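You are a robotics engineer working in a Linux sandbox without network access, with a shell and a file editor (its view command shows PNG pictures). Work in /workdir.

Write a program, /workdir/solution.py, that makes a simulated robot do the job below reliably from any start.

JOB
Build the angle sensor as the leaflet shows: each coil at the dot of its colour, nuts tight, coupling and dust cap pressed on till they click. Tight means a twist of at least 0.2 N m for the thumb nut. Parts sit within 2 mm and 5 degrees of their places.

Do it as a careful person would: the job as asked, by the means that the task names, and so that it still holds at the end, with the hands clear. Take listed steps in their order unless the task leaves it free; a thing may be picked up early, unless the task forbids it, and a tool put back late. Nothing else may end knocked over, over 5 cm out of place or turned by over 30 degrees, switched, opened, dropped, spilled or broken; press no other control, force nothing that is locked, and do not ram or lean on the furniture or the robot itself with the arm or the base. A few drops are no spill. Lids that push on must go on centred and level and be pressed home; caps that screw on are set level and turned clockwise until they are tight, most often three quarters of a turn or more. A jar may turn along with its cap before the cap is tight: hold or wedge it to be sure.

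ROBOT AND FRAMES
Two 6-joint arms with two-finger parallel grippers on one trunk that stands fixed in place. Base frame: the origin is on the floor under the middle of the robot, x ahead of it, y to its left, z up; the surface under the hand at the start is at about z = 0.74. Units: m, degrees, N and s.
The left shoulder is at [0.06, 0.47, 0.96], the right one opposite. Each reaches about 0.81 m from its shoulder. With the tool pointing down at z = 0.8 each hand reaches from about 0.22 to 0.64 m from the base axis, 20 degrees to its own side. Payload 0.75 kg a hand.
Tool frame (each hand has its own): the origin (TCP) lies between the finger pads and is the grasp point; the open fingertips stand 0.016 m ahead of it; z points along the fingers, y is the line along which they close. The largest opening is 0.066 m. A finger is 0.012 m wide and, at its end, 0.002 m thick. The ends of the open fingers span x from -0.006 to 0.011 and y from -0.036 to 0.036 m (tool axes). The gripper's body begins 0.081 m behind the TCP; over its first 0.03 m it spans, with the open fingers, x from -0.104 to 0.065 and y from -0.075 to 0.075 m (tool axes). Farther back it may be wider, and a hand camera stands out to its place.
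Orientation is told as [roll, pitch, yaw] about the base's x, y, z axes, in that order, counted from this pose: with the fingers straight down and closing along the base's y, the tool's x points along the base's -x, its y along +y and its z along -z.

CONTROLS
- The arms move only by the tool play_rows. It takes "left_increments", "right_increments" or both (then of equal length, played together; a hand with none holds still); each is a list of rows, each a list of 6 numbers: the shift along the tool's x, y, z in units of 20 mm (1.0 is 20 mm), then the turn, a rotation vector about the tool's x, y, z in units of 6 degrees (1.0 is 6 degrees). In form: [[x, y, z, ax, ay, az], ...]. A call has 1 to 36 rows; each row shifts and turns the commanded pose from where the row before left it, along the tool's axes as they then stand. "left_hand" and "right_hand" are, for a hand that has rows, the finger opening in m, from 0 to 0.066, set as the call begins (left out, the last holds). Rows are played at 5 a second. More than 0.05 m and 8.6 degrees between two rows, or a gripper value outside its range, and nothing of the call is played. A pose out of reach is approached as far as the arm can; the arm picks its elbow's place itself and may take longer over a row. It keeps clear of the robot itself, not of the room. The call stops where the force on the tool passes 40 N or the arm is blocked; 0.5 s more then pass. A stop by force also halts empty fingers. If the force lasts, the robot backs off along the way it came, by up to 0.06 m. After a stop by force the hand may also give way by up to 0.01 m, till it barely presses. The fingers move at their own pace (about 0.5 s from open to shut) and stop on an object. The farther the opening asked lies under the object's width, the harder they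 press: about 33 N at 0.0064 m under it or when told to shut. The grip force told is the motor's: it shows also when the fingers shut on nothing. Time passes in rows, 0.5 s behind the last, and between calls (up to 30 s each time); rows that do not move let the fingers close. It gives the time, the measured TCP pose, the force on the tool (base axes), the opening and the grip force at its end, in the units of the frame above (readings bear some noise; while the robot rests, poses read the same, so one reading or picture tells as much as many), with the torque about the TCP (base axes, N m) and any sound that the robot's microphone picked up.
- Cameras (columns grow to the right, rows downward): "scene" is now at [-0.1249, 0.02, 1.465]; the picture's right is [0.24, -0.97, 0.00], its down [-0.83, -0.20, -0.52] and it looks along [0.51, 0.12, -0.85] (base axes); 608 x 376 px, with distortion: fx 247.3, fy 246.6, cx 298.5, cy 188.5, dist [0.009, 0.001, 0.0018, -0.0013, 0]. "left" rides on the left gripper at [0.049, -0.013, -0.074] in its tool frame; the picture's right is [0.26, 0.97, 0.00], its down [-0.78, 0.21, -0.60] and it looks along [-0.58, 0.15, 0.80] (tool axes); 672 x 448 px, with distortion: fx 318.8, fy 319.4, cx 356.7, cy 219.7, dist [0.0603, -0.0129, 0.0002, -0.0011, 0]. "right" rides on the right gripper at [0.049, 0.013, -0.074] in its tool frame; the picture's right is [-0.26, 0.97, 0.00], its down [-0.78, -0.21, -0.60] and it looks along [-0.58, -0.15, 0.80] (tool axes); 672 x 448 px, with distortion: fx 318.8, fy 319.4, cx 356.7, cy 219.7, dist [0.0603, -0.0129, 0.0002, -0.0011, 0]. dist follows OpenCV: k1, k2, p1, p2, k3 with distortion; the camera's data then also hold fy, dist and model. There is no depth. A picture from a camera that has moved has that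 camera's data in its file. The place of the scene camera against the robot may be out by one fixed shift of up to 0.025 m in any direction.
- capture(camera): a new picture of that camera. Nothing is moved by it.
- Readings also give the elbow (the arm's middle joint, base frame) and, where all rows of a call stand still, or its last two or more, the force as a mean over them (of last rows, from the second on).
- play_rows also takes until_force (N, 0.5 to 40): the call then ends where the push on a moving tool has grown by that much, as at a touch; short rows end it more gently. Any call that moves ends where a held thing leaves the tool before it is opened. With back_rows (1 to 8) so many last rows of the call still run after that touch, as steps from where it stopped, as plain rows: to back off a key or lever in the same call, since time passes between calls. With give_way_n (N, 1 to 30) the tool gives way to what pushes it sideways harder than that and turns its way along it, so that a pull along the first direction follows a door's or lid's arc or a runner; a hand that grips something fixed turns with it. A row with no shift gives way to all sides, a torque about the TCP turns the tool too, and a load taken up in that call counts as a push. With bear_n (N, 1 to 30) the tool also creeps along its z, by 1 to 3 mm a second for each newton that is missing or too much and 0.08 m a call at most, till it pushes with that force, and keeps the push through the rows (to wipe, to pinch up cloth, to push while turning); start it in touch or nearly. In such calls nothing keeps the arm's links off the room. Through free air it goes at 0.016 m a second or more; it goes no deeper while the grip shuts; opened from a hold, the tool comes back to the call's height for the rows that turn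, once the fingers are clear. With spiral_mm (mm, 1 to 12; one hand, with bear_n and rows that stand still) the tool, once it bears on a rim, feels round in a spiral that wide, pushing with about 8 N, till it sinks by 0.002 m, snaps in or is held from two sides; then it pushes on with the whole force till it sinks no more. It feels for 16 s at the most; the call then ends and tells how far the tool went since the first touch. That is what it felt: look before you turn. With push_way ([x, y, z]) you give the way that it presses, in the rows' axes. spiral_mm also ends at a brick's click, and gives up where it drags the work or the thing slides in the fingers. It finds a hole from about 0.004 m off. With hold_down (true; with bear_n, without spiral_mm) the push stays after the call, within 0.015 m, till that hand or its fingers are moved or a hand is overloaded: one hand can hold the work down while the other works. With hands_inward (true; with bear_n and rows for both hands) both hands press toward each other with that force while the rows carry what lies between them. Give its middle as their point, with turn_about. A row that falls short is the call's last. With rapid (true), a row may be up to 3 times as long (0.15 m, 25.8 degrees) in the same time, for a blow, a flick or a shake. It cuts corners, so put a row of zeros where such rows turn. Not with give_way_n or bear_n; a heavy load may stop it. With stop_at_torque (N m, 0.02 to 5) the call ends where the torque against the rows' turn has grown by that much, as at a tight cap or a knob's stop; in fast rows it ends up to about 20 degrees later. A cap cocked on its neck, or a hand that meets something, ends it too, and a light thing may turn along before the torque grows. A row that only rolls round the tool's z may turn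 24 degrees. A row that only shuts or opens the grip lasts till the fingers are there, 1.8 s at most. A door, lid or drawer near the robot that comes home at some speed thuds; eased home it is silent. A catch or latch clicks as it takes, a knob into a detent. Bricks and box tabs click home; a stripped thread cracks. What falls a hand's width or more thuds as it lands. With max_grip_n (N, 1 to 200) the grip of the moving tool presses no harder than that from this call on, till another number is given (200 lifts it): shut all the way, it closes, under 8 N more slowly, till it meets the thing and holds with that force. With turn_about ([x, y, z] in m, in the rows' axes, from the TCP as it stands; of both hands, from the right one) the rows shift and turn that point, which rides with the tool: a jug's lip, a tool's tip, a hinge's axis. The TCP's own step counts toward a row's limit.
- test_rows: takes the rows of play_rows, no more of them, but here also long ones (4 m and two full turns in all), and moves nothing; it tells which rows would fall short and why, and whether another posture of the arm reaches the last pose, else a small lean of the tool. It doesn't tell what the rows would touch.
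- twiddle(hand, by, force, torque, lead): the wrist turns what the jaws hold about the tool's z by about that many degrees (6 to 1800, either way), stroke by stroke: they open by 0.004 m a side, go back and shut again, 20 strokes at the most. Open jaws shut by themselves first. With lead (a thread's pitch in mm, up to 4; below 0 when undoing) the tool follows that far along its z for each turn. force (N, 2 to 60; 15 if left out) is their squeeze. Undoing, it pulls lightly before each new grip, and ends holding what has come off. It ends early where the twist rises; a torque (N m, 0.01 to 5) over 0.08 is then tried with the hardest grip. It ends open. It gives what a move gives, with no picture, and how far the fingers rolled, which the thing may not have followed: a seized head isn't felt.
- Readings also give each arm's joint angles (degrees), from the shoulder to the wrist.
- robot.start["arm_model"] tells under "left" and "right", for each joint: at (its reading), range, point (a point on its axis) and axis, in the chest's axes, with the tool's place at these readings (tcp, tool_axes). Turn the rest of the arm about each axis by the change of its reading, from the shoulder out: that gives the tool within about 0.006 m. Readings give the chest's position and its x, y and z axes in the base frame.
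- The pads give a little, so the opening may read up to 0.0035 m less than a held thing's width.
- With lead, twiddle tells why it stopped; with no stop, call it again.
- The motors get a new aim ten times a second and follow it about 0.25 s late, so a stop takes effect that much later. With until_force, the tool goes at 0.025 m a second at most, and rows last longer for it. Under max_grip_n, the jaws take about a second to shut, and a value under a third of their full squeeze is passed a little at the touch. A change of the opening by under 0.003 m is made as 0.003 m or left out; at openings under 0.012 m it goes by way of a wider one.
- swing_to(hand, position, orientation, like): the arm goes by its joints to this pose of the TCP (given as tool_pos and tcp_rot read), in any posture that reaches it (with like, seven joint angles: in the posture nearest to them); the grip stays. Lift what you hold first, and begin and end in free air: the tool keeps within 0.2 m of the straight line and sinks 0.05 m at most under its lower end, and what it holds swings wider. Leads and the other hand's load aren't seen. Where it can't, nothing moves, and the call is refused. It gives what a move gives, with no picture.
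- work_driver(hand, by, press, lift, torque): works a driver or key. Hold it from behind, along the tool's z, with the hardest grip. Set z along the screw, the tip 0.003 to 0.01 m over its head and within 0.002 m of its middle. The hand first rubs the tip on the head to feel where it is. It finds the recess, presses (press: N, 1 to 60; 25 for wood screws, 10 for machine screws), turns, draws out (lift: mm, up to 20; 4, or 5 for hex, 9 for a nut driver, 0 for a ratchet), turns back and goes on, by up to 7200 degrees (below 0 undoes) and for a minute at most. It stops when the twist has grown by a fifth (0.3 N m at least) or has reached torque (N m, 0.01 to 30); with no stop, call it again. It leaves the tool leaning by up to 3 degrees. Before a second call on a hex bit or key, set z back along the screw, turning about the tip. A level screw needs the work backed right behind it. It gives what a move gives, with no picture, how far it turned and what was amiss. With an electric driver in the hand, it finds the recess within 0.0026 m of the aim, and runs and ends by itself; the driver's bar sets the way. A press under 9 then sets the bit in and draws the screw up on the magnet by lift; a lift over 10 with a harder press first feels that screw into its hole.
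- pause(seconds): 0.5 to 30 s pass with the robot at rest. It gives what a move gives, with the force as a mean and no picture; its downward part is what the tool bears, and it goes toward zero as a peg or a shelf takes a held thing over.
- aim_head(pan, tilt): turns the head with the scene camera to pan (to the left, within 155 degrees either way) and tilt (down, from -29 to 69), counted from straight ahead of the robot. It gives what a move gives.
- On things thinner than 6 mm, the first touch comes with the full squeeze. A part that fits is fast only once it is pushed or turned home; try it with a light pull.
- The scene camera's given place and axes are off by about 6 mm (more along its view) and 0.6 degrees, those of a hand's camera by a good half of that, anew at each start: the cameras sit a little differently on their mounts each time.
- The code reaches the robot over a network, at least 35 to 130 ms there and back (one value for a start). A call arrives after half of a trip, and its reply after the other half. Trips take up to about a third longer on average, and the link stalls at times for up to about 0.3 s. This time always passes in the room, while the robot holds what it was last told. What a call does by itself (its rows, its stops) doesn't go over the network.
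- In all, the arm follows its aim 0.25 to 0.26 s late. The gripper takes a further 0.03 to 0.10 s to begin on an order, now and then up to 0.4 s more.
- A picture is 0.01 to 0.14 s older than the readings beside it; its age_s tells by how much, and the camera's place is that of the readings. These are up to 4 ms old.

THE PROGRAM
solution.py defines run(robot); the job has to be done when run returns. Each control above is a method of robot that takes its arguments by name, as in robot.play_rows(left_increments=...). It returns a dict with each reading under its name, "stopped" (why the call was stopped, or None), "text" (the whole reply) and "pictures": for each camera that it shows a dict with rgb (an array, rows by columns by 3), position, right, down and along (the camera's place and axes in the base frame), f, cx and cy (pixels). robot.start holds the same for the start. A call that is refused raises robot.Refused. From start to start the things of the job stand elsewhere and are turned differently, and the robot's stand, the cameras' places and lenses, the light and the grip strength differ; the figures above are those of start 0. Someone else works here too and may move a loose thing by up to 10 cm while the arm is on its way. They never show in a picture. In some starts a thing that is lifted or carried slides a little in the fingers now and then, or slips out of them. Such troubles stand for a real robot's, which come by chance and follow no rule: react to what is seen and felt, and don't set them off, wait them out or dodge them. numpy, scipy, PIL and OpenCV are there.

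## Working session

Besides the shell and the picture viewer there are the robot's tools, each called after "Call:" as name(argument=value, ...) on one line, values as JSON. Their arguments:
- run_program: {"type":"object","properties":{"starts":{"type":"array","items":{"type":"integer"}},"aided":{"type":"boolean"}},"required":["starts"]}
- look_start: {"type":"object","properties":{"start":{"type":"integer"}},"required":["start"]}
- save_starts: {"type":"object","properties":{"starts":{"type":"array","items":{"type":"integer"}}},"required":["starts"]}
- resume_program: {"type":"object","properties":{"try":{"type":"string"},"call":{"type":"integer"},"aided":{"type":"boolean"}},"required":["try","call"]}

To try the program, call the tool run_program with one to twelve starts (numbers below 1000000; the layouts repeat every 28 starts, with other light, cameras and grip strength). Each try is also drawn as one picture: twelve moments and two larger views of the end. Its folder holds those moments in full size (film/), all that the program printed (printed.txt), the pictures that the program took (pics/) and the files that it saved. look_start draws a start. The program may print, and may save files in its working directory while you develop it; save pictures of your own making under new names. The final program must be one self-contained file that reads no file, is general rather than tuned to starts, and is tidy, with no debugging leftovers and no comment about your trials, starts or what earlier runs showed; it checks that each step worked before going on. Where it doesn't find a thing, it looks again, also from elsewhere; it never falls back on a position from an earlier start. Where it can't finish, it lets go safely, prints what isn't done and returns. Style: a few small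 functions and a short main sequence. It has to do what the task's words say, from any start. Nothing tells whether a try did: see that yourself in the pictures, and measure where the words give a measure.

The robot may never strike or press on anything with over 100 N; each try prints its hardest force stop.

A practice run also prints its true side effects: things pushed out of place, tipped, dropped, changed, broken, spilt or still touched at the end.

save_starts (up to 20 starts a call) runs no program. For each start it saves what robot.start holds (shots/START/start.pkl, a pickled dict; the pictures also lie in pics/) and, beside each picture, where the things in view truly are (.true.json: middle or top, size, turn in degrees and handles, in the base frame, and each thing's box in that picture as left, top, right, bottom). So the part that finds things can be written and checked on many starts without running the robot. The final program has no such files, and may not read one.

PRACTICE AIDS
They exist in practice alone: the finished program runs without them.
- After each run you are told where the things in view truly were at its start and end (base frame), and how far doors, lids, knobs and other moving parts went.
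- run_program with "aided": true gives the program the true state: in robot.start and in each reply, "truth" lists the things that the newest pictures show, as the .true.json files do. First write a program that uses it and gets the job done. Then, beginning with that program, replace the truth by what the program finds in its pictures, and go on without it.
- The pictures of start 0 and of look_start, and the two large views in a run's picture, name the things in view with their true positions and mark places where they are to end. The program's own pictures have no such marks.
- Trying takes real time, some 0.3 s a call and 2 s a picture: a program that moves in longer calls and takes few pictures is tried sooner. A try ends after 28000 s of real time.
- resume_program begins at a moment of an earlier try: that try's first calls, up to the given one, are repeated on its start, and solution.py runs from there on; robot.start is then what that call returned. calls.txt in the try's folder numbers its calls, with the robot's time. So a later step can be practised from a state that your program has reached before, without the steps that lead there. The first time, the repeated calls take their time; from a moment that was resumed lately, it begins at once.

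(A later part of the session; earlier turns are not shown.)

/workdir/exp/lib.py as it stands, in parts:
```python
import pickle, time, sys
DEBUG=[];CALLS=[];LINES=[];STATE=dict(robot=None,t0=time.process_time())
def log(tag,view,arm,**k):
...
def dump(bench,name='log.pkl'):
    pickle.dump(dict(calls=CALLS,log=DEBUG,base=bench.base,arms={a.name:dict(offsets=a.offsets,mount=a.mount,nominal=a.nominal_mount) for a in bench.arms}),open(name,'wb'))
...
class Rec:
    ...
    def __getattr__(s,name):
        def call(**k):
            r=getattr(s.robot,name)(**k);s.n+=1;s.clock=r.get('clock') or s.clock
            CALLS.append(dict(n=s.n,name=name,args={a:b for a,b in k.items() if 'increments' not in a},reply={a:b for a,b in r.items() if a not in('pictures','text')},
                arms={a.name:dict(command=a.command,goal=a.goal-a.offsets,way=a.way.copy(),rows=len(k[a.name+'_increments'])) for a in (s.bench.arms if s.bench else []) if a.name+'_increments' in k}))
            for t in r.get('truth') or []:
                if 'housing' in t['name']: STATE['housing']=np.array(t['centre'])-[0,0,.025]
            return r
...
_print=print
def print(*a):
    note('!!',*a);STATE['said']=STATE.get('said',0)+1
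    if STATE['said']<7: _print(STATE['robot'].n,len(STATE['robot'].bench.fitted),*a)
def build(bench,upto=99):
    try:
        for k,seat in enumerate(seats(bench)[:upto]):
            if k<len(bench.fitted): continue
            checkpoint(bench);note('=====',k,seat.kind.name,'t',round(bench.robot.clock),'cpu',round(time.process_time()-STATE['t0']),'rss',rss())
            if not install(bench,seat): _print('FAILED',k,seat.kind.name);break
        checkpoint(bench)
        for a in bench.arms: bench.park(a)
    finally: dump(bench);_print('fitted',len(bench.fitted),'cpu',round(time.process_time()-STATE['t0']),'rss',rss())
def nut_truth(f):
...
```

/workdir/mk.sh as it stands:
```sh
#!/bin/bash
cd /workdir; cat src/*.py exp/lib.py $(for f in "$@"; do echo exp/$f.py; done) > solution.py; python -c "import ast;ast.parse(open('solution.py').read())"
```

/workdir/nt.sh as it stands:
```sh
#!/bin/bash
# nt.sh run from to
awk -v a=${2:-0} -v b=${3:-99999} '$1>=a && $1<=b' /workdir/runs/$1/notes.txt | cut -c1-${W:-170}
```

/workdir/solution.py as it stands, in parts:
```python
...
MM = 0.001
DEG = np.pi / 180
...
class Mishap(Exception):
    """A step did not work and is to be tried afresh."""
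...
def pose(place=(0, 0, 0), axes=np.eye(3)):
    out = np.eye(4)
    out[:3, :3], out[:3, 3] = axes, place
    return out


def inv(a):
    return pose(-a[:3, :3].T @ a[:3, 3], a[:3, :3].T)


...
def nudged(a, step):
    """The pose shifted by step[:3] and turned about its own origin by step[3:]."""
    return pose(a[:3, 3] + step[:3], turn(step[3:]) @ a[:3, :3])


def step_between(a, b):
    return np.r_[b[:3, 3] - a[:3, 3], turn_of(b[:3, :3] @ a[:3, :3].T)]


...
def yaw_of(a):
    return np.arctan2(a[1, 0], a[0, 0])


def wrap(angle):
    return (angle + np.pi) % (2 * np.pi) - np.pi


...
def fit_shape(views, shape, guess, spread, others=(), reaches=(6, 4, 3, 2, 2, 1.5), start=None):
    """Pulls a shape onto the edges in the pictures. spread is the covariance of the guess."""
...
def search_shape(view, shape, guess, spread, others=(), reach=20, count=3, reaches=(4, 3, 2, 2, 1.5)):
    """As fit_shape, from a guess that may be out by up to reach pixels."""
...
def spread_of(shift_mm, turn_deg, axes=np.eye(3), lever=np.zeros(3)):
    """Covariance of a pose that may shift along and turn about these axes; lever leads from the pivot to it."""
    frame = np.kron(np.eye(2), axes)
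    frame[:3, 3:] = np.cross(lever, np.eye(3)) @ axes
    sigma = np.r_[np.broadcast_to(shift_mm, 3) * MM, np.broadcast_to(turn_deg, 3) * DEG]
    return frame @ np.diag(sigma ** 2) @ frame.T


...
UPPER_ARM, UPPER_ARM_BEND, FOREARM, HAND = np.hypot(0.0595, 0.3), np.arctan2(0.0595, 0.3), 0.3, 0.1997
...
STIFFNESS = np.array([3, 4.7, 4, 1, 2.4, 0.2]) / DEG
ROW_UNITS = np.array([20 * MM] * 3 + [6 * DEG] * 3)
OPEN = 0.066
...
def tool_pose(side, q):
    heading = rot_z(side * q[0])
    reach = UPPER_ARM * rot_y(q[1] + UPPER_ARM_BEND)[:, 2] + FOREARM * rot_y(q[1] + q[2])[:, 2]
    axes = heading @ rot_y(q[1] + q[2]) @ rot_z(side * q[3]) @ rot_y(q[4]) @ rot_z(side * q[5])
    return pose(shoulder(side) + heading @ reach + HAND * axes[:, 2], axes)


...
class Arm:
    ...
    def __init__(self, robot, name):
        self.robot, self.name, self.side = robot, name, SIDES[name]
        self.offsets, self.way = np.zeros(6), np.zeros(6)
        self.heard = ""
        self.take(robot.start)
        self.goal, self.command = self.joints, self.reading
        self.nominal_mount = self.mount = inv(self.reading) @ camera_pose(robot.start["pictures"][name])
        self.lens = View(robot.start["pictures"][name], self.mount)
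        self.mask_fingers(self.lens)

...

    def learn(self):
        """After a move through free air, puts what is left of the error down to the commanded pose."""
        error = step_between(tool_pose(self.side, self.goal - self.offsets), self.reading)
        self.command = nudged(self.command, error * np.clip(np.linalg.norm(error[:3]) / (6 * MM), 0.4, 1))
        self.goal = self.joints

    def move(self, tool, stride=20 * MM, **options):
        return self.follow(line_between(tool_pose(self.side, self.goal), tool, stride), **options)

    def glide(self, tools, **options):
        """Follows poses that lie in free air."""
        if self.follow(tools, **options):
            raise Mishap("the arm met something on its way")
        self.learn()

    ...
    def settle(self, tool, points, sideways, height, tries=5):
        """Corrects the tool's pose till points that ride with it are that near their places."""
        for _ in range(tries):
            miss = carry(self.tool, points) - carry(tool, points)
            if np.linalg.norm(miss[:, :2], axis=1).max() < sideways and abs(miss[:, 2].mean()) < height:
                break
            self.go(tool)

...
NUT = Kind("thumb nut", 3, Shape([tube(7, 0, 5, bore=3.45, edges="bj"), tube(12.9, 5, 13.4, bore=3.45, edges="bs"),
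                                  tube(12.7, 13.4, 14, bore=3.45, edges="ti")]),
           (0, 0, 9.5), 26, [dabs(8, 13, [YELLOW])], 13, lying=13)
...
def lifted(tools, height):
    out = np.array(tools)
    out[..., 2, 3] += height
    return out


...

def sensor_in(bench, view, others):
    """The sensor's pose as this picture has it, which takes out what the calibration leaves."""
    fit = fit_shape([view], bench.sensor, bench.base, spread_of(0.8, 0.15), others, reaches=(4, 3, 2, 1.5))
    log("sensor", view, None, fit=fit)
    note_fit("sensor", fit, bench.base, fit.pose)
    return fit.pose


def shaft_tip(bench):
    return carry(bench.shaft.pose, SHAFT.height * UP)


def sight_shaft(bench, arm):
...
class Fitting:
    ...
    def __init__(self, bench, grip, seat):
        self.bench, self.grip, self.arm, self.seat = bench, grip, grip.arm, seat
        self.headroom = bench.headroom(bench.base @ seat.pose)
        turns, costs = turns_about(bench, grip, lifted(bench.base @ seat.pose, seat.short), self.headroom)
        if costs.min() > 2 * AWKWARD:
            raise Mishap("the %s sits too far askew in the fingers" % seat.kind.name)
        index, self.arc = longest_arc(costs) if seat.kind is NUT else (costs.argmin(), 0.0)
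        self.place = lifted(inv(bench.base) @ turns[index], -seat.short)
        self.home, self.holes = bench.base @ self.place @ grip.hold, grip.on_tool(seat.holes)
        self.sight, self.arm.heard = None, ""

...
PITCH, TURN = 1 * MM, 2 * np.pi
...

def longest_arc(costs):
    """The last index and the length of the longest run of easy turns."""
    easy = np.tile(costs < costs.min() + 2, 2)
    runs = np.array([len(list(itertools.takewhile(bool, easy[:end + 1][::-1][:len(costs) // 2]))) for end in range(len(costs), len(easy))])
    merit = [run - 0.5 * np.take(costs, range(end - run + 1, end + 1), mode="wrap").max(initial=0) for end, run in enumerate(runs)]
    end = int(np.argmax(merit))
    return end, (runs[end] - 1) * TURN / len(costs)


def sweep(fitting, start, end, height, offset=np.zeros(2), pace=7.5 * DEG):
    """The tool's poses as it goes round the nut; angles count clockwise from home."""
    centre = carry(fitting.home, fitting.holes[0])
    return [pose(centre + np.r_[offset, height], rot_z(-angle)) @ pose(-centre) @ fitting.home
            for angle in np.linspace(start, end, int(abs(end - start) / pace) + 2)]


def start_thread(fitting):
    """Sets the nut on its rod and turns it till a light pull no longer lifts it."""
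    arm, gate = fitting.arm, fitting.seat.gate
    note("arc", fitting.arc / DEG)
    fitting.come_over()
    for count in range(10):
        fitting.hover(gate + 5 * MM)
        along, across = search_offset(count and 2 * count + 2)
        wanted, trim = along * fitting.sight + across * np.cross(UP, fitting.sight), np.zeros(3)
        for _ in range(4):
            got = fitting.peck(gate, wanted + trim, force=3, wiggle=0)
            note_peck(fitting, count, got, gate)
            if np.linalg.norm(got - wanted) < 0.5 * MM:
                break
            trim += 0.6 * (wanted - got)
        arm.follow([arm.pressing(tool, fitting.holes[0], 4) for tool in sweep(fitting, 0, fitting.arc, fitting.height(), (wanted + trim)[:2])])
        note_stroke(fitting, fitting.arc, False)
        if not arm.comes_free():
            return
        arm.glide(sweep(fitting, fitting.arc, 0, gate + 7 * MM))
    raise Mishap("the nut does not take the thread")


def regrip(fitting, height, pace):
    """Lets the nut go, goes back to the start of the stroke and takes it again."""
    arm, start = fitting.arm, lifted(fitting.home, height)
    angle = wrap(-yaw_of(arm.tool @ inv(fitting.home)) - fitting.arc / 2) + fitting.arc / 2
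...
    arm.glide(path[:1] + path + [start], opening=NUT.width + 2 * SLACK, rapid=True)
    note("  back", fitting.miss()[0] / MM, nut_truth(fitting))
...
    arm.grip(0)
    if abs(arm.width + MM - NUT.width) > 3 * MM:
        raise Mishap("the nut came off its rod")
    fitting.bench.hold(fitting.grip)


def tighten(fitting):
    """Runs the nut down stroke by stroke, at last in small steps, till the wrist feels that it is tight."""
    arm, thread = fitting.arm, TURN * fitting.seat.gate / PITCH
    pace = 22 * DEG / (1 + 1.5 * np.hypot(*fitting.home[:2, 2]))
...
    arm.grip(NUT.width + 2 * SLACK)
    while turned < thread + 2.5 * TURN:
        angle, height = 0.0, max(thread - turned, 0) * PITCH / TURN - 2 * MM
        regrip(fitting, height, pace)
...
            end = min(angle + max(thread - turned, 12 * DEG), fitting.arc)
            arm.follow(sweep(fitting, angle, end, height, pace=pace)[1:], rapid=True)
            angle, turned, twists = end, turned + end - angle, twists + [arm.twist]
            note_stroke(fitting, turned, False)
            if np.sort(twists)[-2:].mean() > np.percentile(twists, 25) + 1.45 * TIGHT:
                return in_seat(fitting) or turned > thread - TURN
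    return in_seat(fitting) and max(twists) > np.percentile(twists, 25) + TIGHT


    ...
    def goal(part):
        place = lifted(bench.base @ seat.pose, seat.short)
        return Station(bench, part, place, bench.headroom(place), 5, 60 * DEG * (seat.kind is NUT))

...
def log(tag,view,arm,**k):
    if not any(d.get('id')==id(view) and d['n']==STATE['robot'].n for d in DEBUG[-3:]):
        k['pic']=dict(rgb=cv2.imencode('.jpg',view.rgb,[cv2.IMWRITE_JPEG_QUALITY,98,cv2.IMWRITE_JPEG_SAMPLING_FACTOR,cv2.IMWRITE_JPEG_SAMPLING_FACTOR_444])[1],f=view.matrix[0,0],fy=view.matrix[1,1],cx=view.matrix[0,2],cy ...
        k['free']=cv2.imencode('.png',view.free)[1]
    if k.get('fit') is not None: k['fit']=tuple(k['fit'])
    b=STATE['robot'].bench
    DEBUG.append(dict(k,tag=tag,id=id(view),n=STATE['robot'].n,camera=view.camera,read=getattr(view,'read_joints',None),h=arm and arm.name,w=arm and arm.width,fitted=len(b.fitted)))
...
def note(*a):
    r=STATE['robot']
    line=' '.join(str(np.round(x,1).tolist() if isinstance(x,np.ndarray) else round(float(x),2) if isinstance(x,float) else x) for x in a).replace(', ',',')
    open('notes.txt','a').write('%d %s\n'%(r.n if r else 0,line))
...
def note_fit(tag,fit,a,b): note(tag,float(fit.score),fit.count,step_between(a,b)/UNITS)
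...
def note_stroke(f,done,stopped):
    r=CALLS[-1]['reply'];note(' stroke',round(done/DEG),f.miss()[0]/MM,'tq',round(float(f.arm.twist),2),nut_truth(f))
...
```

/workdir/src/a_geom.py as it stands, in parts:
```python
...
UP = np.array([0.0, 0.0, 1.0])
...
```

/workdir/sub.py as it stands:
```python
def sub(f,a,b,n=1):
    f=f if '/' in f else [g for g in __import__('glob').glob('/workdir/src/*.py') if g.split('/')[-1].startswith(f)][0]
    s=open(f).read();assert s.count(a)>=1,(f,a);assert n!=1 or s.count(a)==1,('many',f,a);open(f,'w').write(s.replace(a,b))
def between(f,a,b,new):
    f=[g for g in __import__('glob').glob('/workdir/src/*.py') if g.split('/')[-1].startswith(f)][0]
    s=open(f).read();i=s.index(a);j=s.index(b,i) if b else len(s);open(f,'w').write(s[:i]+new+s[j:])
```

View /workdir/v/a.png

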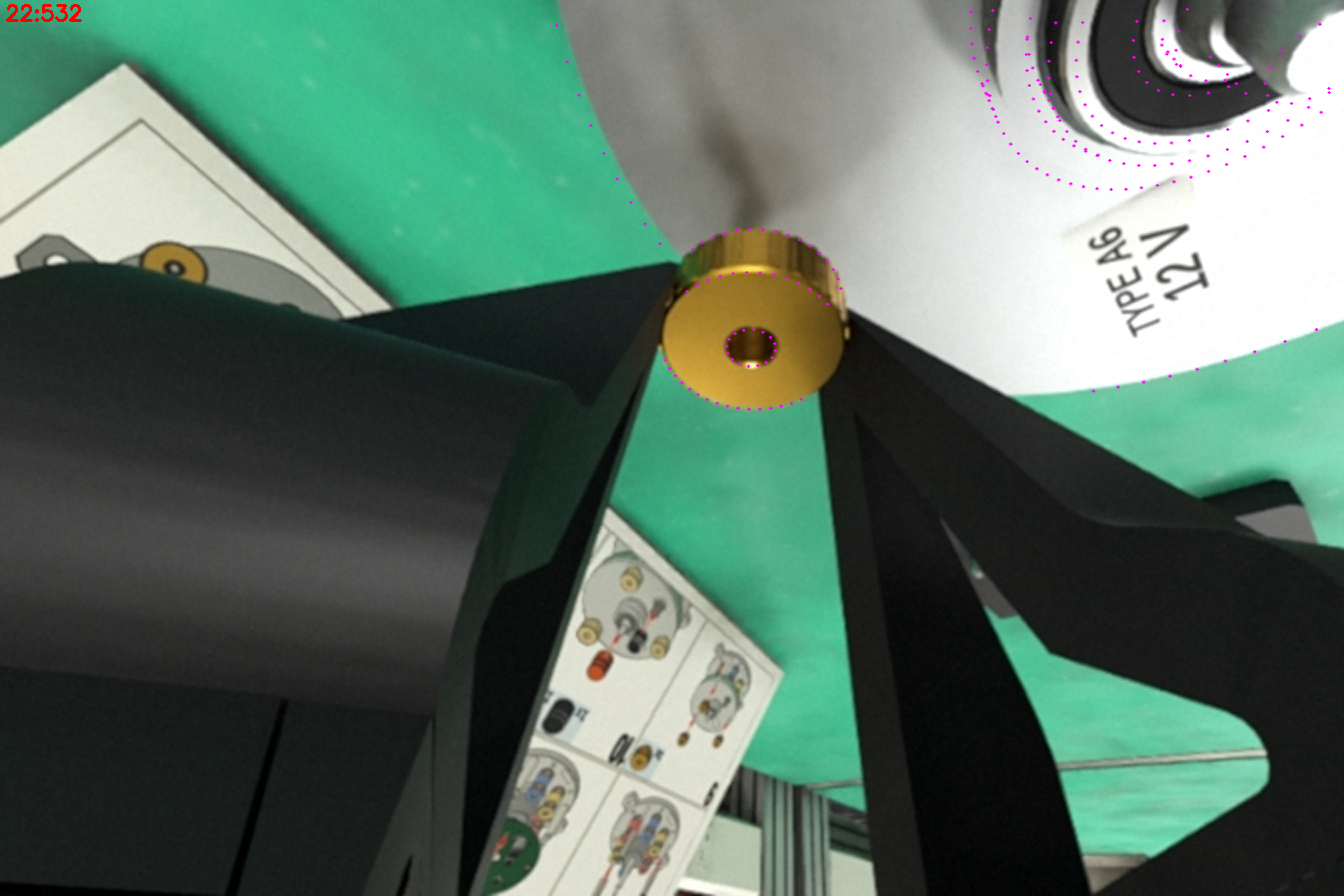

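```bash
cd /workdir && python - <<'EOF'
from sub import *
sub('c','''        self.offsets, self.way = np.zeros(6), np.zeros(6)
''','''        self.offsets, self.way, self.doubt = np.zeros(6), np.zeros(6), np.full(6, LOST)
''')
sub('c','''ROW_UNITS =''','''SCATTER, DRIFT, LOST = (0.6 * MM) ** 2, (0.35 * MM) ** 2, (15 * MM) ** 2  # variances: of a move, per move, after a stop
ROW_UNITS =''')
sub('c','''                self.goal, self.command = self.joints, self.reading
                if "left''','''                self.goal, self.command, self.doubt = self.joints, self.reading, np.full(6, LOST)
                if "left''')
between('c','    def learn(self):','    def move(','''    def learn(self, rows=1):
        """After a move through free air, puts a fair share of the error down to the commanded pose."""
        error = step_between(tool_pose(self.side, self.goal - self.offsets), self.reading)
        stretch = 0.85 / np.tan(np.clip(self.goal[2] - UPPER_ARM_BEND, 0.3, 1.4) / 2)
        doubt = self.doubt + DRIFT * rows
        gain = doubt / (doubt + SCATTER * np.array([1, 1, stretch ** 2, 1, 1, 1]))
        self.goal, self.command, self.doubt = self.joints, nudged(self.command, gain * error), (1 - gain) * doubt

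''')
sub('c','''            raise Mishap("the arm met something on its way")
        self.learn()''','''            raise Mishap("the arm met something on its way")
        self.learn(len(tools))''')
between('i','def sensor_in(','def shaft_tip','''def sensor_in(bench, view, others):
    """The sensor's pose as this picture has it, which takes out what the calibration leaves."""
    fit = fit_shape([view], bench.sensor, bench.base, spread_of(0.8, 0.15), others, reaches=(4, 3, 2, 1.5))
    if fit.score < 0.5:
        wider = search_shape(view, bench.sensor, bench.base, spread_of([1.5, 1.5, 1], 0.3), others, reach=12)
        fit = wider if wider.score > fit.score + 0.05 else fit
    log("sensor", view, None, fit=fit)
    note_fit("sensor", fit, bench.base, fit.pose)
    return fit.pose if fit.score > 0.3 else bench.base


''')
sub('i','index, self.arc = longest_arc(costs) if seat.kind is NUT else (costs.argmin(), 0.0)','index, self.span = easy_span(costs) if seat.kind is NUT else (costs.argmin(), None)')
between('i','def longest_arc(','def sweep(','''def easy_span(costs):
    """The index of the easiest turn at which to start a nut, and the clockwise angles between which the hand can swing from there."""
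    index = np.argmin(np.max([np.roll(costs, k) for k in range(16)], 0) + costs)
    easy = np.roll(costs, -index) < costs[index] + 2
    back, on = (len(list(itertools.takewhile(bool, way))) for way in (easy[1:26], easy[:-36:-1]))
    return index, np.array([-back, max(on, 10)]) * TURN / len(costs)


''')
sub('i','''    arm, gate = fitting.arm, fitting.seat.gate
    note("arc", fitting.arc / DEG)''','''    arm, gate, arc = fitting.arm, fitting.seat.gate, fitting.span[1]
    note("arc", fitting.span / DEG)''')
sub('i','sweep(fitting, 0, fitting.arc,','sweep(fitting, 0, arc,')
sub('i','note_stroke(fitting, fitting.arc, False)','note_stroke(fitting, arc, False)')
sub('i','sweep(fitting, fitting.arc, 0,','sweep(fitting, arc, 0,')
sub('i','''    arm, start = fitting.arm, lifted(fitting.home, height)
    angle = wrap(-yaw_of(arm.tool @ inv(fitting.home)) - fitting.arc / 2) + fitting.arc / 2
    path = sweep(fitting, angle, -2 * DEG, height, pace=pace)
    arm.glide(path[:1] + path + [start], opening''','''    arm, middle = fitting.arm, fitting.span.mean()
    angle = wrap(-yaw_of(arm.tool @ inv(fitting.home)) - middle) + middle
    path = sweep(fitting, angle, fitting.span[0], height, pace=pace)
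    arm.glide(path[:1] + path, opening''')
sub('i','arm.settle(start, fitting.holes, 1.8 * MM, 2 * MM)','arm.settle(path[-1], fitting.holes, 1.8 * MM, 2.5 * MM)')
sub('i','turned, twists = fitting.arc, []','turned, twists = fitting.span[1], []')
sub('i','angle, height = 0.0, max','angle, height = fitting.span[0], max')
sub('i','while angle < fitting.arc:','while angle < fitting.span[1]:')
sub('i','min(angle + max(thread - turned, 12 * DEG), fitting.arc)','min(angle + max(thread - turned, 12 * DEG), fitting.span[1])')
EOF
grep -n "fitting.arc" src/*.py; ./mk.sh full; python -m pyflakes solution.py 2>/dev/null | head
```

```text
(no output)
```

```bash
cd /workdir && python - <<'EOF'
from sub import *
sub('exp/lib.py',"            r=getattr(s.robot,name)(**k);","            if time.time()-STATE['real']>LIMIT*60: raise TimeUp()\n            r=getattr(s.robot,name)(**k);")
sub('exp/lib.py',"STATE=dict(robot=None,t0=time.process_time())","STATE=dict(robot=None,t0=time.process_time(),real=time.time());LIMIT=100\nclass TimeUp(BaseException): pass")
sub('exp/lib.py',"    finally: dump(bench);_print('fitted'","    except TimeUp: _print('TIME UP')\n    finally: dump(bench);_print('fitted'")
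sub('exp/lib.py',"STATE['said']<7","STATE['said']<1")
EOF
./mk.sh full
```

```text
(no output)
```

Call:
run_program(starts=[1,2,3,4,5,6,7,8,9,15], aided=true)

```text
start 1: the program ran to its end; ended at 762 s after 444 calls; force stops 1, the hardest at 44 N; side effects: none; picture: runs/050_start1/film.png
truly, at the start (base frame, m): coil middle [0.369, 0.243, 0.759], turned -94.0 degrees; coil middle [0.464, 0.355, 0.753], turned 166.0 degrees; coil middle [0.313, 0.199, 0.759], turned -102.0 degrees; coil middle [0.474, 0.163, 0.753], turned 158.0 degrees; coil middle [0.312, 0.278, 0.759], turned 95.0 degrees; coil middle [0.296, 0.423, 0.753], turned 149.0 degrees; ball bearing middle [0.224, 0.002, 0.745], turned 36.0 degrees; ball bearing middle [0.456, -0.387, 0.745], turned 57.0 degrees; magnet shaft middle [0.437, 0.312, 0.759], turned 94.0 degrees; spacer middle [0.397, 0.156, 0.759], turned 80.0 degrees; spacer middle [0.545, 0.126, 0.759], turned 67.0 degrees; spacer middle [0.629, 0.275, 0.759], turned 45.0 degrees; round circuit board middle [0.325, -0.333, 0.763], turned -150.0 degrees; end plate middle [0.517, -0.258, 0.751], turned -91.0 degrees; thumb nut middle [0.295, 0.107, 0.747], turned -100.0 degrees; thumb nut middle [0.292, 0.004, 0.747], turned -148.0 degrees
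truly, at the end (base frame, m): coil middle [0.369, 0.243, 0.759], turned -94.0 degrees; coil middle [0.464, 0.355, 0.753], turned 166.0 degrees; coil middle [0.313, 0.199, 0.759], turned -102.0 degrees; coil middle [0.474, 0.163, 0.753], turned 158.0 degrees; coil middle [0.312, 0.278, 0.759], turned 95.0 degrees; coil middle [0.296, 0.423, 0.753], turned 149.0 degrees; ball bearing middle [0.238, -0.025, 0.745], turned 36.0 degrees; ball bearing middle [0.423, 0.003, 0.765], turned -5.0 degrees; magnet shaft middle [0.437, 0.312, 0.759], turned 94.0 degrees; spacer middle [0.397, 0.156, 0.759], turned 80.0 degrees; spacer middle [0.545, 0.126, 0.759], turned 67.0 degrees; spacer middle [0.629, 0.275, 0.759], turned 45.0 degrees; round circuit board middle [0.325, -0.333, 0.763], turned -150.0 degrees; end plate middle [0.517, -0.258, 0.751], turned -91.0 degrees; thumb nut middle [0.295, 0.107, 0.747], turned -100.0 degrees; thumb nut middle [0.292, 0.004, 0.747], turned -148.0 degrees
FAILED 0 bearing
fitted 0 cpu 110 rss [350, 269]

start 2: the program ran to its end; ended at 1293 s after 761 calls; force stops 1, the hardest at 43 N; side effects: none; picture: runs/050_start2/film.png
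truly, at the start (base frame, m): coil middle [0.45, 0.333, 0.752], turned -90.0 degrees; coil middle [0.496, 0.448, 0.753], turned -54.0 degrees; coil middle [0.34, 0.238, 0.759], turned -90.0 degrees; coil middle [0.377, 0.244, 0.759], turned -71.0 degrees; coil middle [0.314, 0.31, 0.759], turned 28.0 degrees; coil middle [0.493, 0.399, 0.753], turned -61.0 degrees; ball bearing middle [0.604, 0.064, 0.745], turned 75.0 degrees; ball bearing middle [0.6, -0.013, 0.745], turned 75.0 degrees; magnet shaft middle [0.722, 0.37, 0.779], turned 130.0 degrees; spacer middle [0.58, 0.374, 0.759], turned -53.0 degrees; spacer middle [0.58, -0.128, 0.759], turned 119.0 degrees; spacer middle [0.518, -0.095, 0.759], turned -29.0 degrees; round circuit board middle [0.332, -0.315, 0.76], turned 32.0 degrees; end plate middle [0.55, -0.262, 0.751], turned -169.0 degrees; thumb nut middle [0.344, 0.107, 0.747], turned -111.0 degrees; thumb nut middle [0.34, 0.028, 0.747], turned 175.0 degrees
truly, at the end (base frame, m): ball bearing middle [0.47, 0.05, 0.821], turned 60.0 degrees; spacer middle [0.44, 0.102, 0.779], turned 167.0 degrees; spacer middle [0.44, -0.002, 0.779], turned -13.0 degrees; round circuit board middle [0.47, 0.05, 0.811], turned -90.0 degrees; end plate middle [0.47, 0.05, 0.81], turned -90.0 degrees; thumb nut middle [0.53, 0.05, 0.818], turned 37.0 degrees; thumb nut middle [0.44, -0.002, 0.818], turned -35.0 degrees; thumb nut middle [0.44, 0.102, 0.818], turned 80.0 degrees; shaft coupling middle [0.47, 0.05, 0.838], turned -147.0 degrees; dust cap middle [0.425, 0.05, 0.821], turned 62.0 degrees
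fitted 19 cpu 125 rss [336, 238]

start 3: the program ran to its end; ended at 1368 s after 873 calls; force stops 0; side effects: none; picture: runs/050_start3/film.png
truly, at the start (base frame, m): coil middle [0.439, 0.258, 0.759], turned -79.0 degrees; coil middle [0.399, 0.372, 0.753], turned 20.0 degrees; coil middle [0.426, 0.204, 0.759], turned -89.0 degrees; coil middle [0.466, 0.144, 0.756], turned -130.0 degrees; coil middle [0.342, 0.191, 0.753], turned -123.0 degrees; coil middle [0.568, 0.317, 0.753], turned -5.0 degrees; ball bearing middle [0.327, 0.274, 0.745], turned -40.0 degrees; ball bearing middle [0.635, 0.092, 0.745], turned 56.0 degrees; magnet shaft middle [0.554, 0.159, 0.779], turned -173.0 degrees; spacer middle [0.401, 0.429, 0.759], turned -8.0 degrees; spacer middle [0.662, 0.291, 0.759], turned 77.0 degrees; spacer middle [0.532, 0.356, 0.759], turned -28.0 degrees; round circuit board middle [0.45, -0.41, 0.753], turned -71.0 degrees; end plate middle [0.687, -0.304, 0.751], turned -38.0 degrees; thumb nut middle [0.369, 0.074, 0.747], turned 43.0 degrees; thumb nut middle [0.381, -0.101, 0.747], turned -39.0 degrees
truly, at the end (base frame, m): coil middle [0.485, 0.02, 0.773], turned -21.0 degrees; coil middle [0.485, -0.02, 0.773], turned -118.0 degrees; ball bearing middle [0.52, 0.0, 0.821], turned 52.0 degrees; magnet shaft middle [0.52, 0.0, 0.8], turned 156.0 degrees; spacer middle [0.49, 0.052, 0.779], turned -118.0 degrees; spacer middle [0.49, -0.053, 0.779], turned 7.0 degrees; round circuit board middle [0.52, 0.0, 0.811], turned -90.0 degrees; end plate middle [0.519, 0.0, 0.81], turned -90.0 degrees; thumb nut middle [0.49, -0.052, 0.818], turned 170.0 degrees; thumb nut middle [0.58, 0.0, 0.818], turned 74.0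 degrees; thumb nut middle [0.49, 0.052, 0.818], turned 135.0 degrees; shaft coupling middle [0.52, 0.0, 0.838], turned -79.0 degrees; dust cap middle [0.475, 0.0, 0.821], turned -91.0 degrees
fitted 19 cpu 95 rss [344, 262]

start 4: the program ran to its end; ended at 3720 s after 2688 calls; force stops 3, the hardest at 40 N; side effects: none; picture: runs/050_start4/film.png
truly, at the start (base frame, m): coil middle [0.422, 0.423, 0.759], turned -98.0 degrees; coil middle [0.328, 0.5, 0.753], turned 78.0 degrees; coil middle [0.336, 0.347, 0.753], turned -52.0 degrees; coil middle [0.418, 0.361, 0.759], turned -141.0 degrees; coil middle [0.367, 0.423, 0.759], turned 33.0 degrees; coil middle [0.47, 0.378, 0.759], turned 36.0 degrees; ball bearing middle [0.624, 0.499, 0.745], turned 130.0 degrees; ball bearing middle [0.652, 0.113, 0.745], turned -70.0 degrees; magnet shaft middle [0.39, 0.223, 0.779], turned 5.0 degrees; spacer middle [0.567, 0.299, 0.759], turned 131.0 degrees; spacer middle [0.506, 0.329, 0.759], turned -74.0 degrees; spacer middle [0.637, 0.214, 0.759], turned 2.0 degrees; round circuit board middle [0.411, -0.239, 0.759], turned 172.0 degrees; end plate middle [0.614, -0.248, 0.751], turned -164.0 degrees; thumb nut middle [0.324, 0.271, 0.747], turned -33.0 degrees; thumb nut middle [0.331, 0.213, 0.747], turned 4.0 degrees
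truly, at the end (base frame, m): coil middle [0.485, 0.17, 0.773], turned 138.0 degrees; coil middle [0.486, 0.13, 0.773], turned 99.0 degrees; ball bearing middle [0.652, 0.113, 0.745], turned -70.0 degrees; magnet shaft middle [0.52, 0.15, 0.8], turned 65.0 degrees; spacer middle [0.49, 0.098, 0.779], turned 96.0 degrees; spacer middle [0.49, 0.202, 0.779], turned -30.0 degrees; round circuit board middle [0.52, 0.149, 0.811], turned -90.0 degrees; end plate middle [0.52, 0.15, 0.811], turned -91.0 degrees; thumb nut middle [0.324, 0.271, 0.747], turned -33.0 degrees; thumb nut middle [0.331, 0.213, 0.747], turned 4.0 degrees; thumb nut middle [0.348, 0.055, 0.747], turned -9.0 degrees; shaft coupling middle [0.413, 0.029, 0.748], turned -19.0 degrees; dust cap middle [0.357, -0.024, 0.747], turned -83.0 degrees
TIME UP
fitted 13 cpu 377 rss [629, 462]

start 5: the program ran to its end; ended at 1332 s after 787 calls; force stops 0; side effects: none; picture: runs/050_start5/film.png
truly, at the start (base frame, m): coil middle [0.434, 0.218, 0.753], turned -62.0 degrees; coil middle [0.348, 0.464, 0.753], turned -141.0 degrees; coil middle [0.245, 0.207, 0.753], turned -40.0 degrees; coil middle [0.356, 0.194, 0.756], turned -93.0 degrees; coil middle [0.307, 0.324, 0.759], turned 176.0 degrees; coil middle [0.324, 0.392, 0.756], turned 172.0 degrees; ball bearing middle [0.241, 0.065, 0.745], turned 176.0 degrees; ball bearing middle [0.484, -0.132, 0.745], turned -112.0 degrees; magnet shaft middle [0.652, 0.357, 0.779], turned 143.0 degrees; spacer middle [0.402, 0.401, 0.759], turned 85.0 degrees; spacer middle [0.603, 0.107, 0.759], turned 72.0 degrees; spacer middle [0.448, 0.388, 0.759], turned 1.0 degrees; round circuit board middle [0.302, -0.295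, 0.762], turned 104.0 degrees; end plate middle [0.528, -0.279, 0.751], turned -9.0 degrees; thumb nut middle [0.252, 0.156, 0.747], turned 73.0 degrees; thumb nut middle [0.221, -0.015, 0.747], turned 8.0 degrees
truly, at the end (base frame, m): ball bearing middle [0.419, 0.05, 0.821], turned 34.0 degrees; round circuit board middle [0.42, 0.05, 0.811], turned -90.0 degrees; end plate middle [0.42, 0.05, 0.81], turned -90.0 degrees; thumb nut middle [0.39, 0.102, 0.818], turned -11.0 degrees; thumb nut middle [0.48, 0.05, 0.818], turned -97.0 degrees; thumb nut middle [0.39, -0.002, 0.818], turned 81.0 degrees; shaft coupling middle [0.419, 0.05, 0.838], turned 95.0 degrees; dust cap middle [0.375, 0.05, 0.821], turned 57.0 degrees
fitted 19 cpu 134 rss [317, 219]

start 6: the program ran to its end; ended at 1455 s after 895 calls; force stops 0; side effects: none; picture: runs/050_start6/film.png
truly, at the start (base frame, m): coil middle [0.528, 0.26, 0.753], turned 57.0 degrees; coil middle [0.462, 0.484, 0.753], turned 149.0 degrees; coil middle [0.409, 0.299, 0.759], turned -87.0 degrees; coil middle [0.43, 0.231, 0.752], turned 0.0 degrees; coil middle [0.38, 0.381, 0.759], turned 11.0 degrees; coil middle [0.431, 0.388, 0.759], turned -30.0 degrees; ball bearing middle [0.337, 0.156, 0.745], turned 87.0 degrees; ball bearing middle [0.395, 0.021, 0.745], turned 114.0 degrees; magnet shaft middle [0.569, 0.277, 0.759], turned -172.0 degrees; spacer middle [0.375, 0.503, 0.759], turned -112.0 degrees; spacer middle [0.525, 0.429, 0.759], turned -147.0 degrees; spacer middle [0.411, 0.19, 0.759], turned -159.0 degrees; round circuit board middle [0.38, -0.185, 0.763], turned -88.0 degrees; end plate middle [0.616, -0.218, 0.751], turned 7.0 degrees; thumb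 nut middle [0.323, 0.237, 0.747], turned -53.0 degrees; thumb nut middle [0.417, -0.045, 0.747], turned -65.0 degrees
truly, at the end (base frame, m): ball bearing middle [0.52, 0.1, 0.821], turned 116.0 degrees; spacer middle [0.49, 0.048, 0.779], turned -145.0 degrees; round circuit board middle [0.52, 0.1, 0.811], turned -90.0 degrees; end plate middle [0.52, 0.1, 0.81], turned -90.0 degrees; thumb nut middle [0.58, 0.1, 0.818], turned 51.0 degrees; thumb nut middle [0.49, 0.152, 0.818], turned 126.0 degrees; thumb nut middle [0.49, 0.048, 0.818], turned 155.0 degrees; shaft coupling middle [0.52, 0.1, 0.838], turned 153.0 degrees; dust cap middle [0.475, 0.1, 0.821], turned -42.0 degrees
fitted 19 cpu 163 rss [321, 238]

start 7: the program ran to its end; ended at 3854 s after 2892 calls; force stops 0; side effects: none; picture: runs/050_start7/film.png
truly, at the start (base frame, m): coil middle [0.466, 0.195, 0.759], turned -116.0 degrees; coil middle [0.477, 0.382, 0.753], turned 130.0 degrees; coil middle [0.353, 0.127, 0.756], turned 117.0 degrees; coil middle [0.421, 0.18, 0.759], turned -90.0 degrees; coil middle [0.415, 0.245, 0.759], turned -59.0 degrees; coil middle [0.577, 0.315, 0.753], turned 133.0 degrees; ball bearing middle [0.541, 0.115, 0.745], turned 173.0 degrees; ball bearing middle [0.648, -0.053, 0.745], turned 66.0 degrees; magnet shaft middle [0.319, 0.247, 0.779], turned -87.0 degrees; spacer middle [0.508, 0.305, 0.759], turned 34.0 degrees; spacer middle [0.579, 0.274, 0.759], turned -105.0 degrees; spacer middle [0.641, 0.043, 0.759], turned 84.0 degrees; round circuit board middle [0.455, -0.439, 0.759], turned 48.0 degrees; end plate middle [0.655, -0.306, 0.751], turned -89.0 degrees; thumb nut middle [0.397, 0.074, 0.747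], turned 7.0 degrees; thumb nut middle [0.395, -0.015, 0.747], turned 80.0 degrees
truly, at the end (base frame, m): coil middle [0.485, -0.03, 0.773], turned -58.0 degrees; coil middle [0.485, -0.07, 0.773], turned 160.0 degrees; ball bearing middle [0.648, -0.053, 0.745], turned 66.0 degrees; magnet shaft middle [0.52, -0.05, 0.8], turned -57.0 degrees; spacer middle [0.49, 0.002, 0.779], turned -112.0 degrees; spacer middle [0.49, -0.102, 0.779], turned 55.0 degrees; round circuit board middle [0.52, -0.05, 0.811], turned -90.0 degrees; end plate middle [0.52, -0.05, 0.811], turned -90.0 degrees; thumb nut middle [0.397, 0.074, 0.747], turned 7.0 degrees; thumb nut middle [0.395, -0.015, 0.747], turned 80.0 degrees; thumb nut middle [0.4, -0.147, 0.747], turned -168.0 degrees; shaft coupling middle [0.336, -0.24, 0.748], turned -10.0 degrees; dust cap middle [0.436, -0.204, 0.747], turned 6.0 degrees
TIME UP
fitted 13 cpu 297 rss [553, 416]

start 8: the program ran to its end; ended at 1284 s after 753 calls; force stops 0; side effects: none; picture: runs/050_start8/film.png
truly, at the start (base frame, m): coil middle [0.439, 0.257, 0.753], turned -134.0 degrees; coil middle [0.309, 0.373, 0.759], turned 85.0 degrees; coil middle [0.315, 0.224, 0.759], turned 130.0 degrees; coil middle [0.466, 0.207, 0.753], turned -126.0 degrees; coil middle [0.31, 0.286, 0.759], turned 122.0 degrees; coil middle [0.381, 0.385, 0.756], turned 75.0 degrees; ball bearing middle [0.585, 0.302, 0.745], turned 16.0 degrees; ball bearing middle [0.496, -0.333, 0.745], turned -108.0 degrees; magnet shaft middle [0.486, 0.43, 0.779], turned 95.0 degrees; spacer middle [0.469, 0.38, 0.759], turned 137.0 degrees; spacer middle [0.59, 0.15, 0.759], turned -172.0 degrees; spacer middle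 [0.599, 0.251, 0.759], turned -11.0 degrees; round circuit board middle [0.311, -0.223, 0.763], turned -171.0 degrees; end plate middle [0.501, -0.163, 0.751], turned -72.0 degrees; thumb nut middle [0.262, 0.134, 0.747], turned 136.0 degrees; thumb nut middle [0.285, -0.009, 0.747], turned -170.0 degrees
truly, at the end (base frame, m): ball bearing middle [0.42, 0.05, 0.821], turned -60.0 degrees; spacer middle [0.389, -0.002, 0.779], turned -42.0 degrees; round circuit board middle [0.42, 0.05, 0.811], turned -90.0 degrees; end plate middle [0.42, 0.05, 0.81], turned -90.0 degrees; thumb nut middle [0.48, 0.05, 0.818], turned 69.0 degrees; thumb nut middle [0.39, -0.002, 0.818], turned -5.0 degrees; thumb nut middle [0.39, 0.102, 0.818], turned 101.0 degrees; shaft coupling middle [0.419, 0.05, 0.838], turned -54.0 degrees; dust cap middle [0.375, 0.05, 0.821], turned -2.0 degrees
fitted 19 cpu 143 rss [351, 259]

start 9: the program ran to its end; ended at 1433 s after 857 calls; force stops 0; side effects: none; picture: runs/050_start9/film.png
truly, at the start (base frame, m): coil middle [0.304, 0.316, 0.759], turned 101.0 degrees; coil middle [0.267, 0.437, 0.753], turned 168.0 degrees; coil middle [0.261, 0.227, 0.759], turned 70.0 degrees; coil middle [0.31, 0.193, 0.756], turned -41.0 degrees; coil middle [0.256, 0.28, 0.759], turned -5.0 degrees; coil middle [0.41, 0.394, 0.753], turned 173.0 degrees; ball bearing middle [0.531, 0.391, 0.745], turned -99.0 degrees; ball bearing middle [0.249, -0.006, 0.745], turned 76.0 degrees; magnet shaft middle [0.356, 0.229, 0.759], turned 166.0 degrees; spacer middle [0.425, 0.257, 0.759], turned 69.0 degrees; spacer middle [0.424, 0.432, 0.759], turned -111.0 degrees; spacer middle [0.314, 0.422, 0.759], turned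 -83.0 degrees; round circuit board middle [0.239, -0.219, 0.763], turned -163.0 degrees; end plate middle [0.44, -0.274, 0.751], turned -4.0 degrees; thumb nut middle [0.248, 0.166, 0.747], turned -124.0 degrees; thumb nut middle [0.233, 0.057, 0.747], turned -6.0 degrees
truly, at the end (base frame, m): ball bearing middle [0.369, 0.051, 0.82], turned 150.0 degrees; round circuit board middle [0.37, 0.05, 0.811], turned -90.0 degrees; end plate middle [0.37, 0.05, 0.81], turned -90.0 degrees; thumb nut middle [0.43, 0.05, 0.818], turned 92.0 degrees; thumb nut middle [0.34, 0.102, 0.818], turned -134.0 degrees; thumb nut middle [0.34, -0.002, 0.818], turned 148.0 degrees; shaft coupling middle [0.369, 0.051, 0.838], turned 38.0 degrees; dust cap middle [0.325, 0.049, 0.821], turned 70.0 degrees
fitted 19 cpu 177 rss [335, 259]

start 15: the program ran to its end; ended at 4070 s after 2945 calls; force stops 0; side effects: none; picture: runs/050_start15/film.png
truly, at the start (base frame, m): coil middle [0.446, 0.438, 0.752], turned 98.0 degrees; coil middle [0.329, 0.531, 0.753], turned -27.0 degrees; coil middle [0.291, 0.393, 0.753], turned -104.0 degrees; coil middle [0.339, 0.25, 0.753], turned -98.0 degrees; coil middle [0.317, 0.467, 0.759], turned 65.0 degrees; coil middle [0.426, 0.533, 0.753], turned -112.0 degrees; ball bearing middle [0.626, 0.075, 0.745], turned 127.0 degrees; ball bearing middle [0.377, -0.235, 0.745], turned 115.0 degrees; magnet shaft middle [0.524, 0.338, 0.779], turned -75.0 degrees; spacer middle [0.396, 0.286, 0.746], turned -170.0 degrees; spacer middle [0.459, 0.48, 0.759], turned -123.0 degrees; spacer middle [0.373, 0.111, 0.759], turned 62.0 degrees; round circuit board middle [0.372, -0.164, 0.763], turned 99.0 degrees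; end plate middle [0.545, -0.198, 0.751], turned -175.0 degrees; thumb nut middle [0.288, 0.275, 0.747], turned -91.0 degrees; thumb nut middle [0.292, 0.124, 0.747], turned -143.0 degrees
truly, at the end (base frame, m): coil middle [0.47, 0.19, 0.773], turned 105.0 degrees; coil middle [0.435, 0.17, 0.773], turned 20.0 degrees; coil middle [0.504, 0.17, 0.773], turned 30.0 degrees; coil middle [0.47, 0.11, 0.773], turned -5.0 degrees; coil middle [0.504, 0.13, 0.773], turned -103.0 degrees; coil middle [0.435, 0.13, 0.773], turned 148.0 degrees; ball bearing middle [0.47, 0.15, 0.765], turned 84.0 degrees; ball bearing middle [0.377, -0.234, 0.745], turned 115.0 degrees; magnet shaft middle [0.469, 0.15, 0.8], turned -161.0 degrees; spacer middle [0.44, 0.202, 0.779], turned -44.0 degrees; spacer middle [0.529, 0.15, 0.779], turned -24.0 degrees; spacer middle [0.44, 0.098, 0.779], turned -153.0 degrees; round circuit board middle [0.377, -0.16, 0.763], turned 98.0 degrees; end plate middle [0.545, -0.198, 0.751], turned -175.0 degrees; thumb nut middle [0.288, 0.275, 0.747], turned -91.0 degrees; thumb nut middle [0.292, 0.124, 0.747], turned -143.0 degrees
TIME UP
fitted 11 cpu 372 rss [586, 459]
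```

```bash
cd /workdir; cat > sm.sh <<'EOF'
#!/bin/bash
# sm.sh RUN : summary of troubles
for d in /workdir/runs/$1_*; do echo "== $(basename $d) $(( ($(stat -c %Y $d/printed.txt) - $(stat -c %Y $d/solution.py))/60 )) min: $(grep ===== $d/notes.txt | awk '{if(p)printf "%d ",$1-p;p=$1}')"; awk '/=====/{k=$3} /!!/{n=$1;$1="";$2="";s=k":"$0; c[s]++; if(c[s]==1){o[++m]=s;f[s]=n}} END{for(i=1;i<=m;i++)print "   ",f[o[i]],c[o[i]]"x",o[i]}' $d/notes.txt | sed 's/Trying again: //' | cut -c1-90; done
EOF
chmod +x sm.sh; ./sm.sh 050; ./nt.sh 050_start1 | grep -v found | head -50 | cut -c1-150
```

```text
== 050_start1 20 min: 
    152 4x 0:  The bearing is not in its seat yet.
    219 1x 0:  the fingers did not close on the bearing
    288 2x 0:  something is in the way of the fingers
    366 1x 0:  the bearing does not go in
== 050_start15 100 min: 66 20 21 37 34 24 22 28 27 25 42 
    93 4x 0:  something is in the way of the fingers
    203 1x 3:  the part slipped out of the fingers
    964 4x 11:  no circuit board was found that can be taken
== 050_start2 78 min: 31 22 22 22 25 34 23 24 24 28 25 28 28 40 101 78 62 31 
    217 1x 5:  the arm met something on its way
== 050_start3 88 min: 35 25 42 23 25 22 24 24 27 24 25 33 32 66 133 91 81 25 
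== 050_start4 100 min: 36 25 24 24 47 43 22 22 22 30 22 47 48 
    218 1x 4:  The blue coil is not in its seat yet.
    263 1x 5:  The red coil is not in its seat yet.
    583 3x 13:  something is in the way of the fingers
    1449 3x 13:  no bearing was found that can be taken
== 050_start5 75 min: 33 23 26 23 26 23 20 40 27 31 24 33 32 68 80 63 76 24 
    271 1x 7:  the part slipped out of the fingers
    463 1x 13:  the bearing sits too far askew in the fingers
    465 1x 13:  the part slipped out of the fingers
== 050_start6 86 min: 47 23 21 24 41 48 20 27 27 23 24 33 57 47 120 117 59 27 
    91 1x 0:  the part slipped out of the fingers
    204 1x 4:  the part slipped out of the fingers
    264 1x 5:  The red coil is not in its seat yet.
    684 1x 15:  the part slipped out of the fingers
== 050_start7 100 min: 125 36 30 46 23 43 26 23 43 28 22 36 33 
    144 1x 0:  The bearing is not in its seat yet.
    156 1x 0:  something is in the way of the fingers
    171 1x 0:  the fingers did not close on the bearing
    1067 4x 13:  no bearing was found that can be taken
    1656 1x 13:  something is in the way of the fingers
== 050_start8 69 min: 34 25 21 26 23 20 27 22 27 24 25 30 52 46 78 58 72 24 
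    407 1x 12:  the fingers did not close on the end plate
== 050_start9 77 min: 39 22 27 27 23 21 24 94 21 25 28 51 29 49 59 91 67 31 
    277 1x 7:  something is in the way of the fingers
    452 1x 11:  the circuit board sits too far askew in the fingers
    636 1x 15:  something is in the way of the fingers
    826 1x 18:  something is in the way of the fingers
93 ===== 0 bearing t 176 cpu 52 rss [292,229]
93 route bearing 1 right 0.77 5.0 0.18 0.5910572
95 loose 0.86 0 [-0.4,0.1,-0.9,1.3,2.3,0.6]
101 gripped 30.4 [0.0,0.5,-0.6] q3 103.41
103 held 0.73 165 [-1.1,0.1,0.9,0.1,-2.2,-0.0]
106 held 0.61 164 [0.3,-0.2,-0.2,0.5,0.7,-0.1]
106 sensor 0.65 358 [-0.0,0.3,-0.2,-0.0,-0.1,-0.0]
109 rim 5.14
110  peck 0 [-1.1,-0.4] -0.0 dz -1.5
118 press 4 [0.6,0.3,4.4] 
119 press 8 [0.9,0.7,3.1] 
120 press 12 [0.7,0.3,2.9] 
121 press 16 [0.8,0.2,2.9] 
122 press 20 [0.8,0.3,2.9] 
123 press 24 [0.8,0.2,2.9] 
124 press 28 [0.9,0.2,2.9] 
125 press 32 [1.0,0.2,2.7] 
126 press 35 [0.9,0.1,2.7] 
131 sensor 0.76 651 [-0.2,-0.2,-0.3,0.0,-0.1,-0.0]
131 SEATED? 0.38 170 [0.5,0.4,0.0,-0.1,0.0,-0.0] free 0.78 170 [-0.2,-0.6,1.0,-8.2,7.4,-0.0] true None None
139 press 4 [0.2,-0.4,3.7] 
140 press 8 [0.7,0.6,2.8] 
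141 press 12 [0.8,0.5,2.6] 
142 press 16 [0.7,0.5,2.2] 
143 press 20 [0.7,0.4,2.2] 
144 press 24 [0.7,0.4,2.2] 
145 press 28 [0.7,0.4,2.1] 
146 press 32 [0.8,0.3,2.1] 
147 press 35 [0.8,0.3,2.1] 
152 sensor 0.74 668 [-0.1,0.1,-0.1,0.1,-0.0,0.0]
152 SEATED? 0.47 170 [0.5,0.3,-0.0,-0.1,0.1,-0.0] free 0.79 170 [-0.4,-0.6,1.0,-6.7,7.3,0.1] true None None
152 !! The bearing is not in its seat yet.
152 route bearing 1 right 5.64 15.0 4.78 0.8620774
152 route bearing 1 right 5.64 15.0 4.78 0.8620774
154 loose 0.78 0 [-0.1,0.1,-0.2,0.1,-0.0,-0.0]
162 gripped 29.9 [0.6,0.2,1.7] q3 47.02
174 press 4 [-0.7,1.7,5.3] 
175 press 8 [-1.8,0.2,2.7] 
176 press 12 [-1.6,0.4,2.5] 
177 press 16 [-1.7,0.3,2.4] 
178 press 20 [-1.6,0.3,2.4] 
179 press 24 [-1.6,0.4,2.3] 
180 press 28 [-1.4,0.4,2.2] 
181 press 32 [-1.3,0.3,2.2] 
182 press 35 [-1.3,0.3,2.2] 
187 sensor 0.75 666 [-0.2,-0.3,0.0,-0.0,0.0,0.0]
187 SEATED? 0.38 170 [0.6,0.4,0.1,-0.1,0.1,-0.0] free 0.82 170 [-0.2,-0.4,1.6,-7.1,7.5,0.0] true None None
191 press 4 [-0.6,-0.7,2.7] 
192 press 8 [-0.3,-0.4,2.3] 
193 press 12 [0.2,0.3,2.2] 
```

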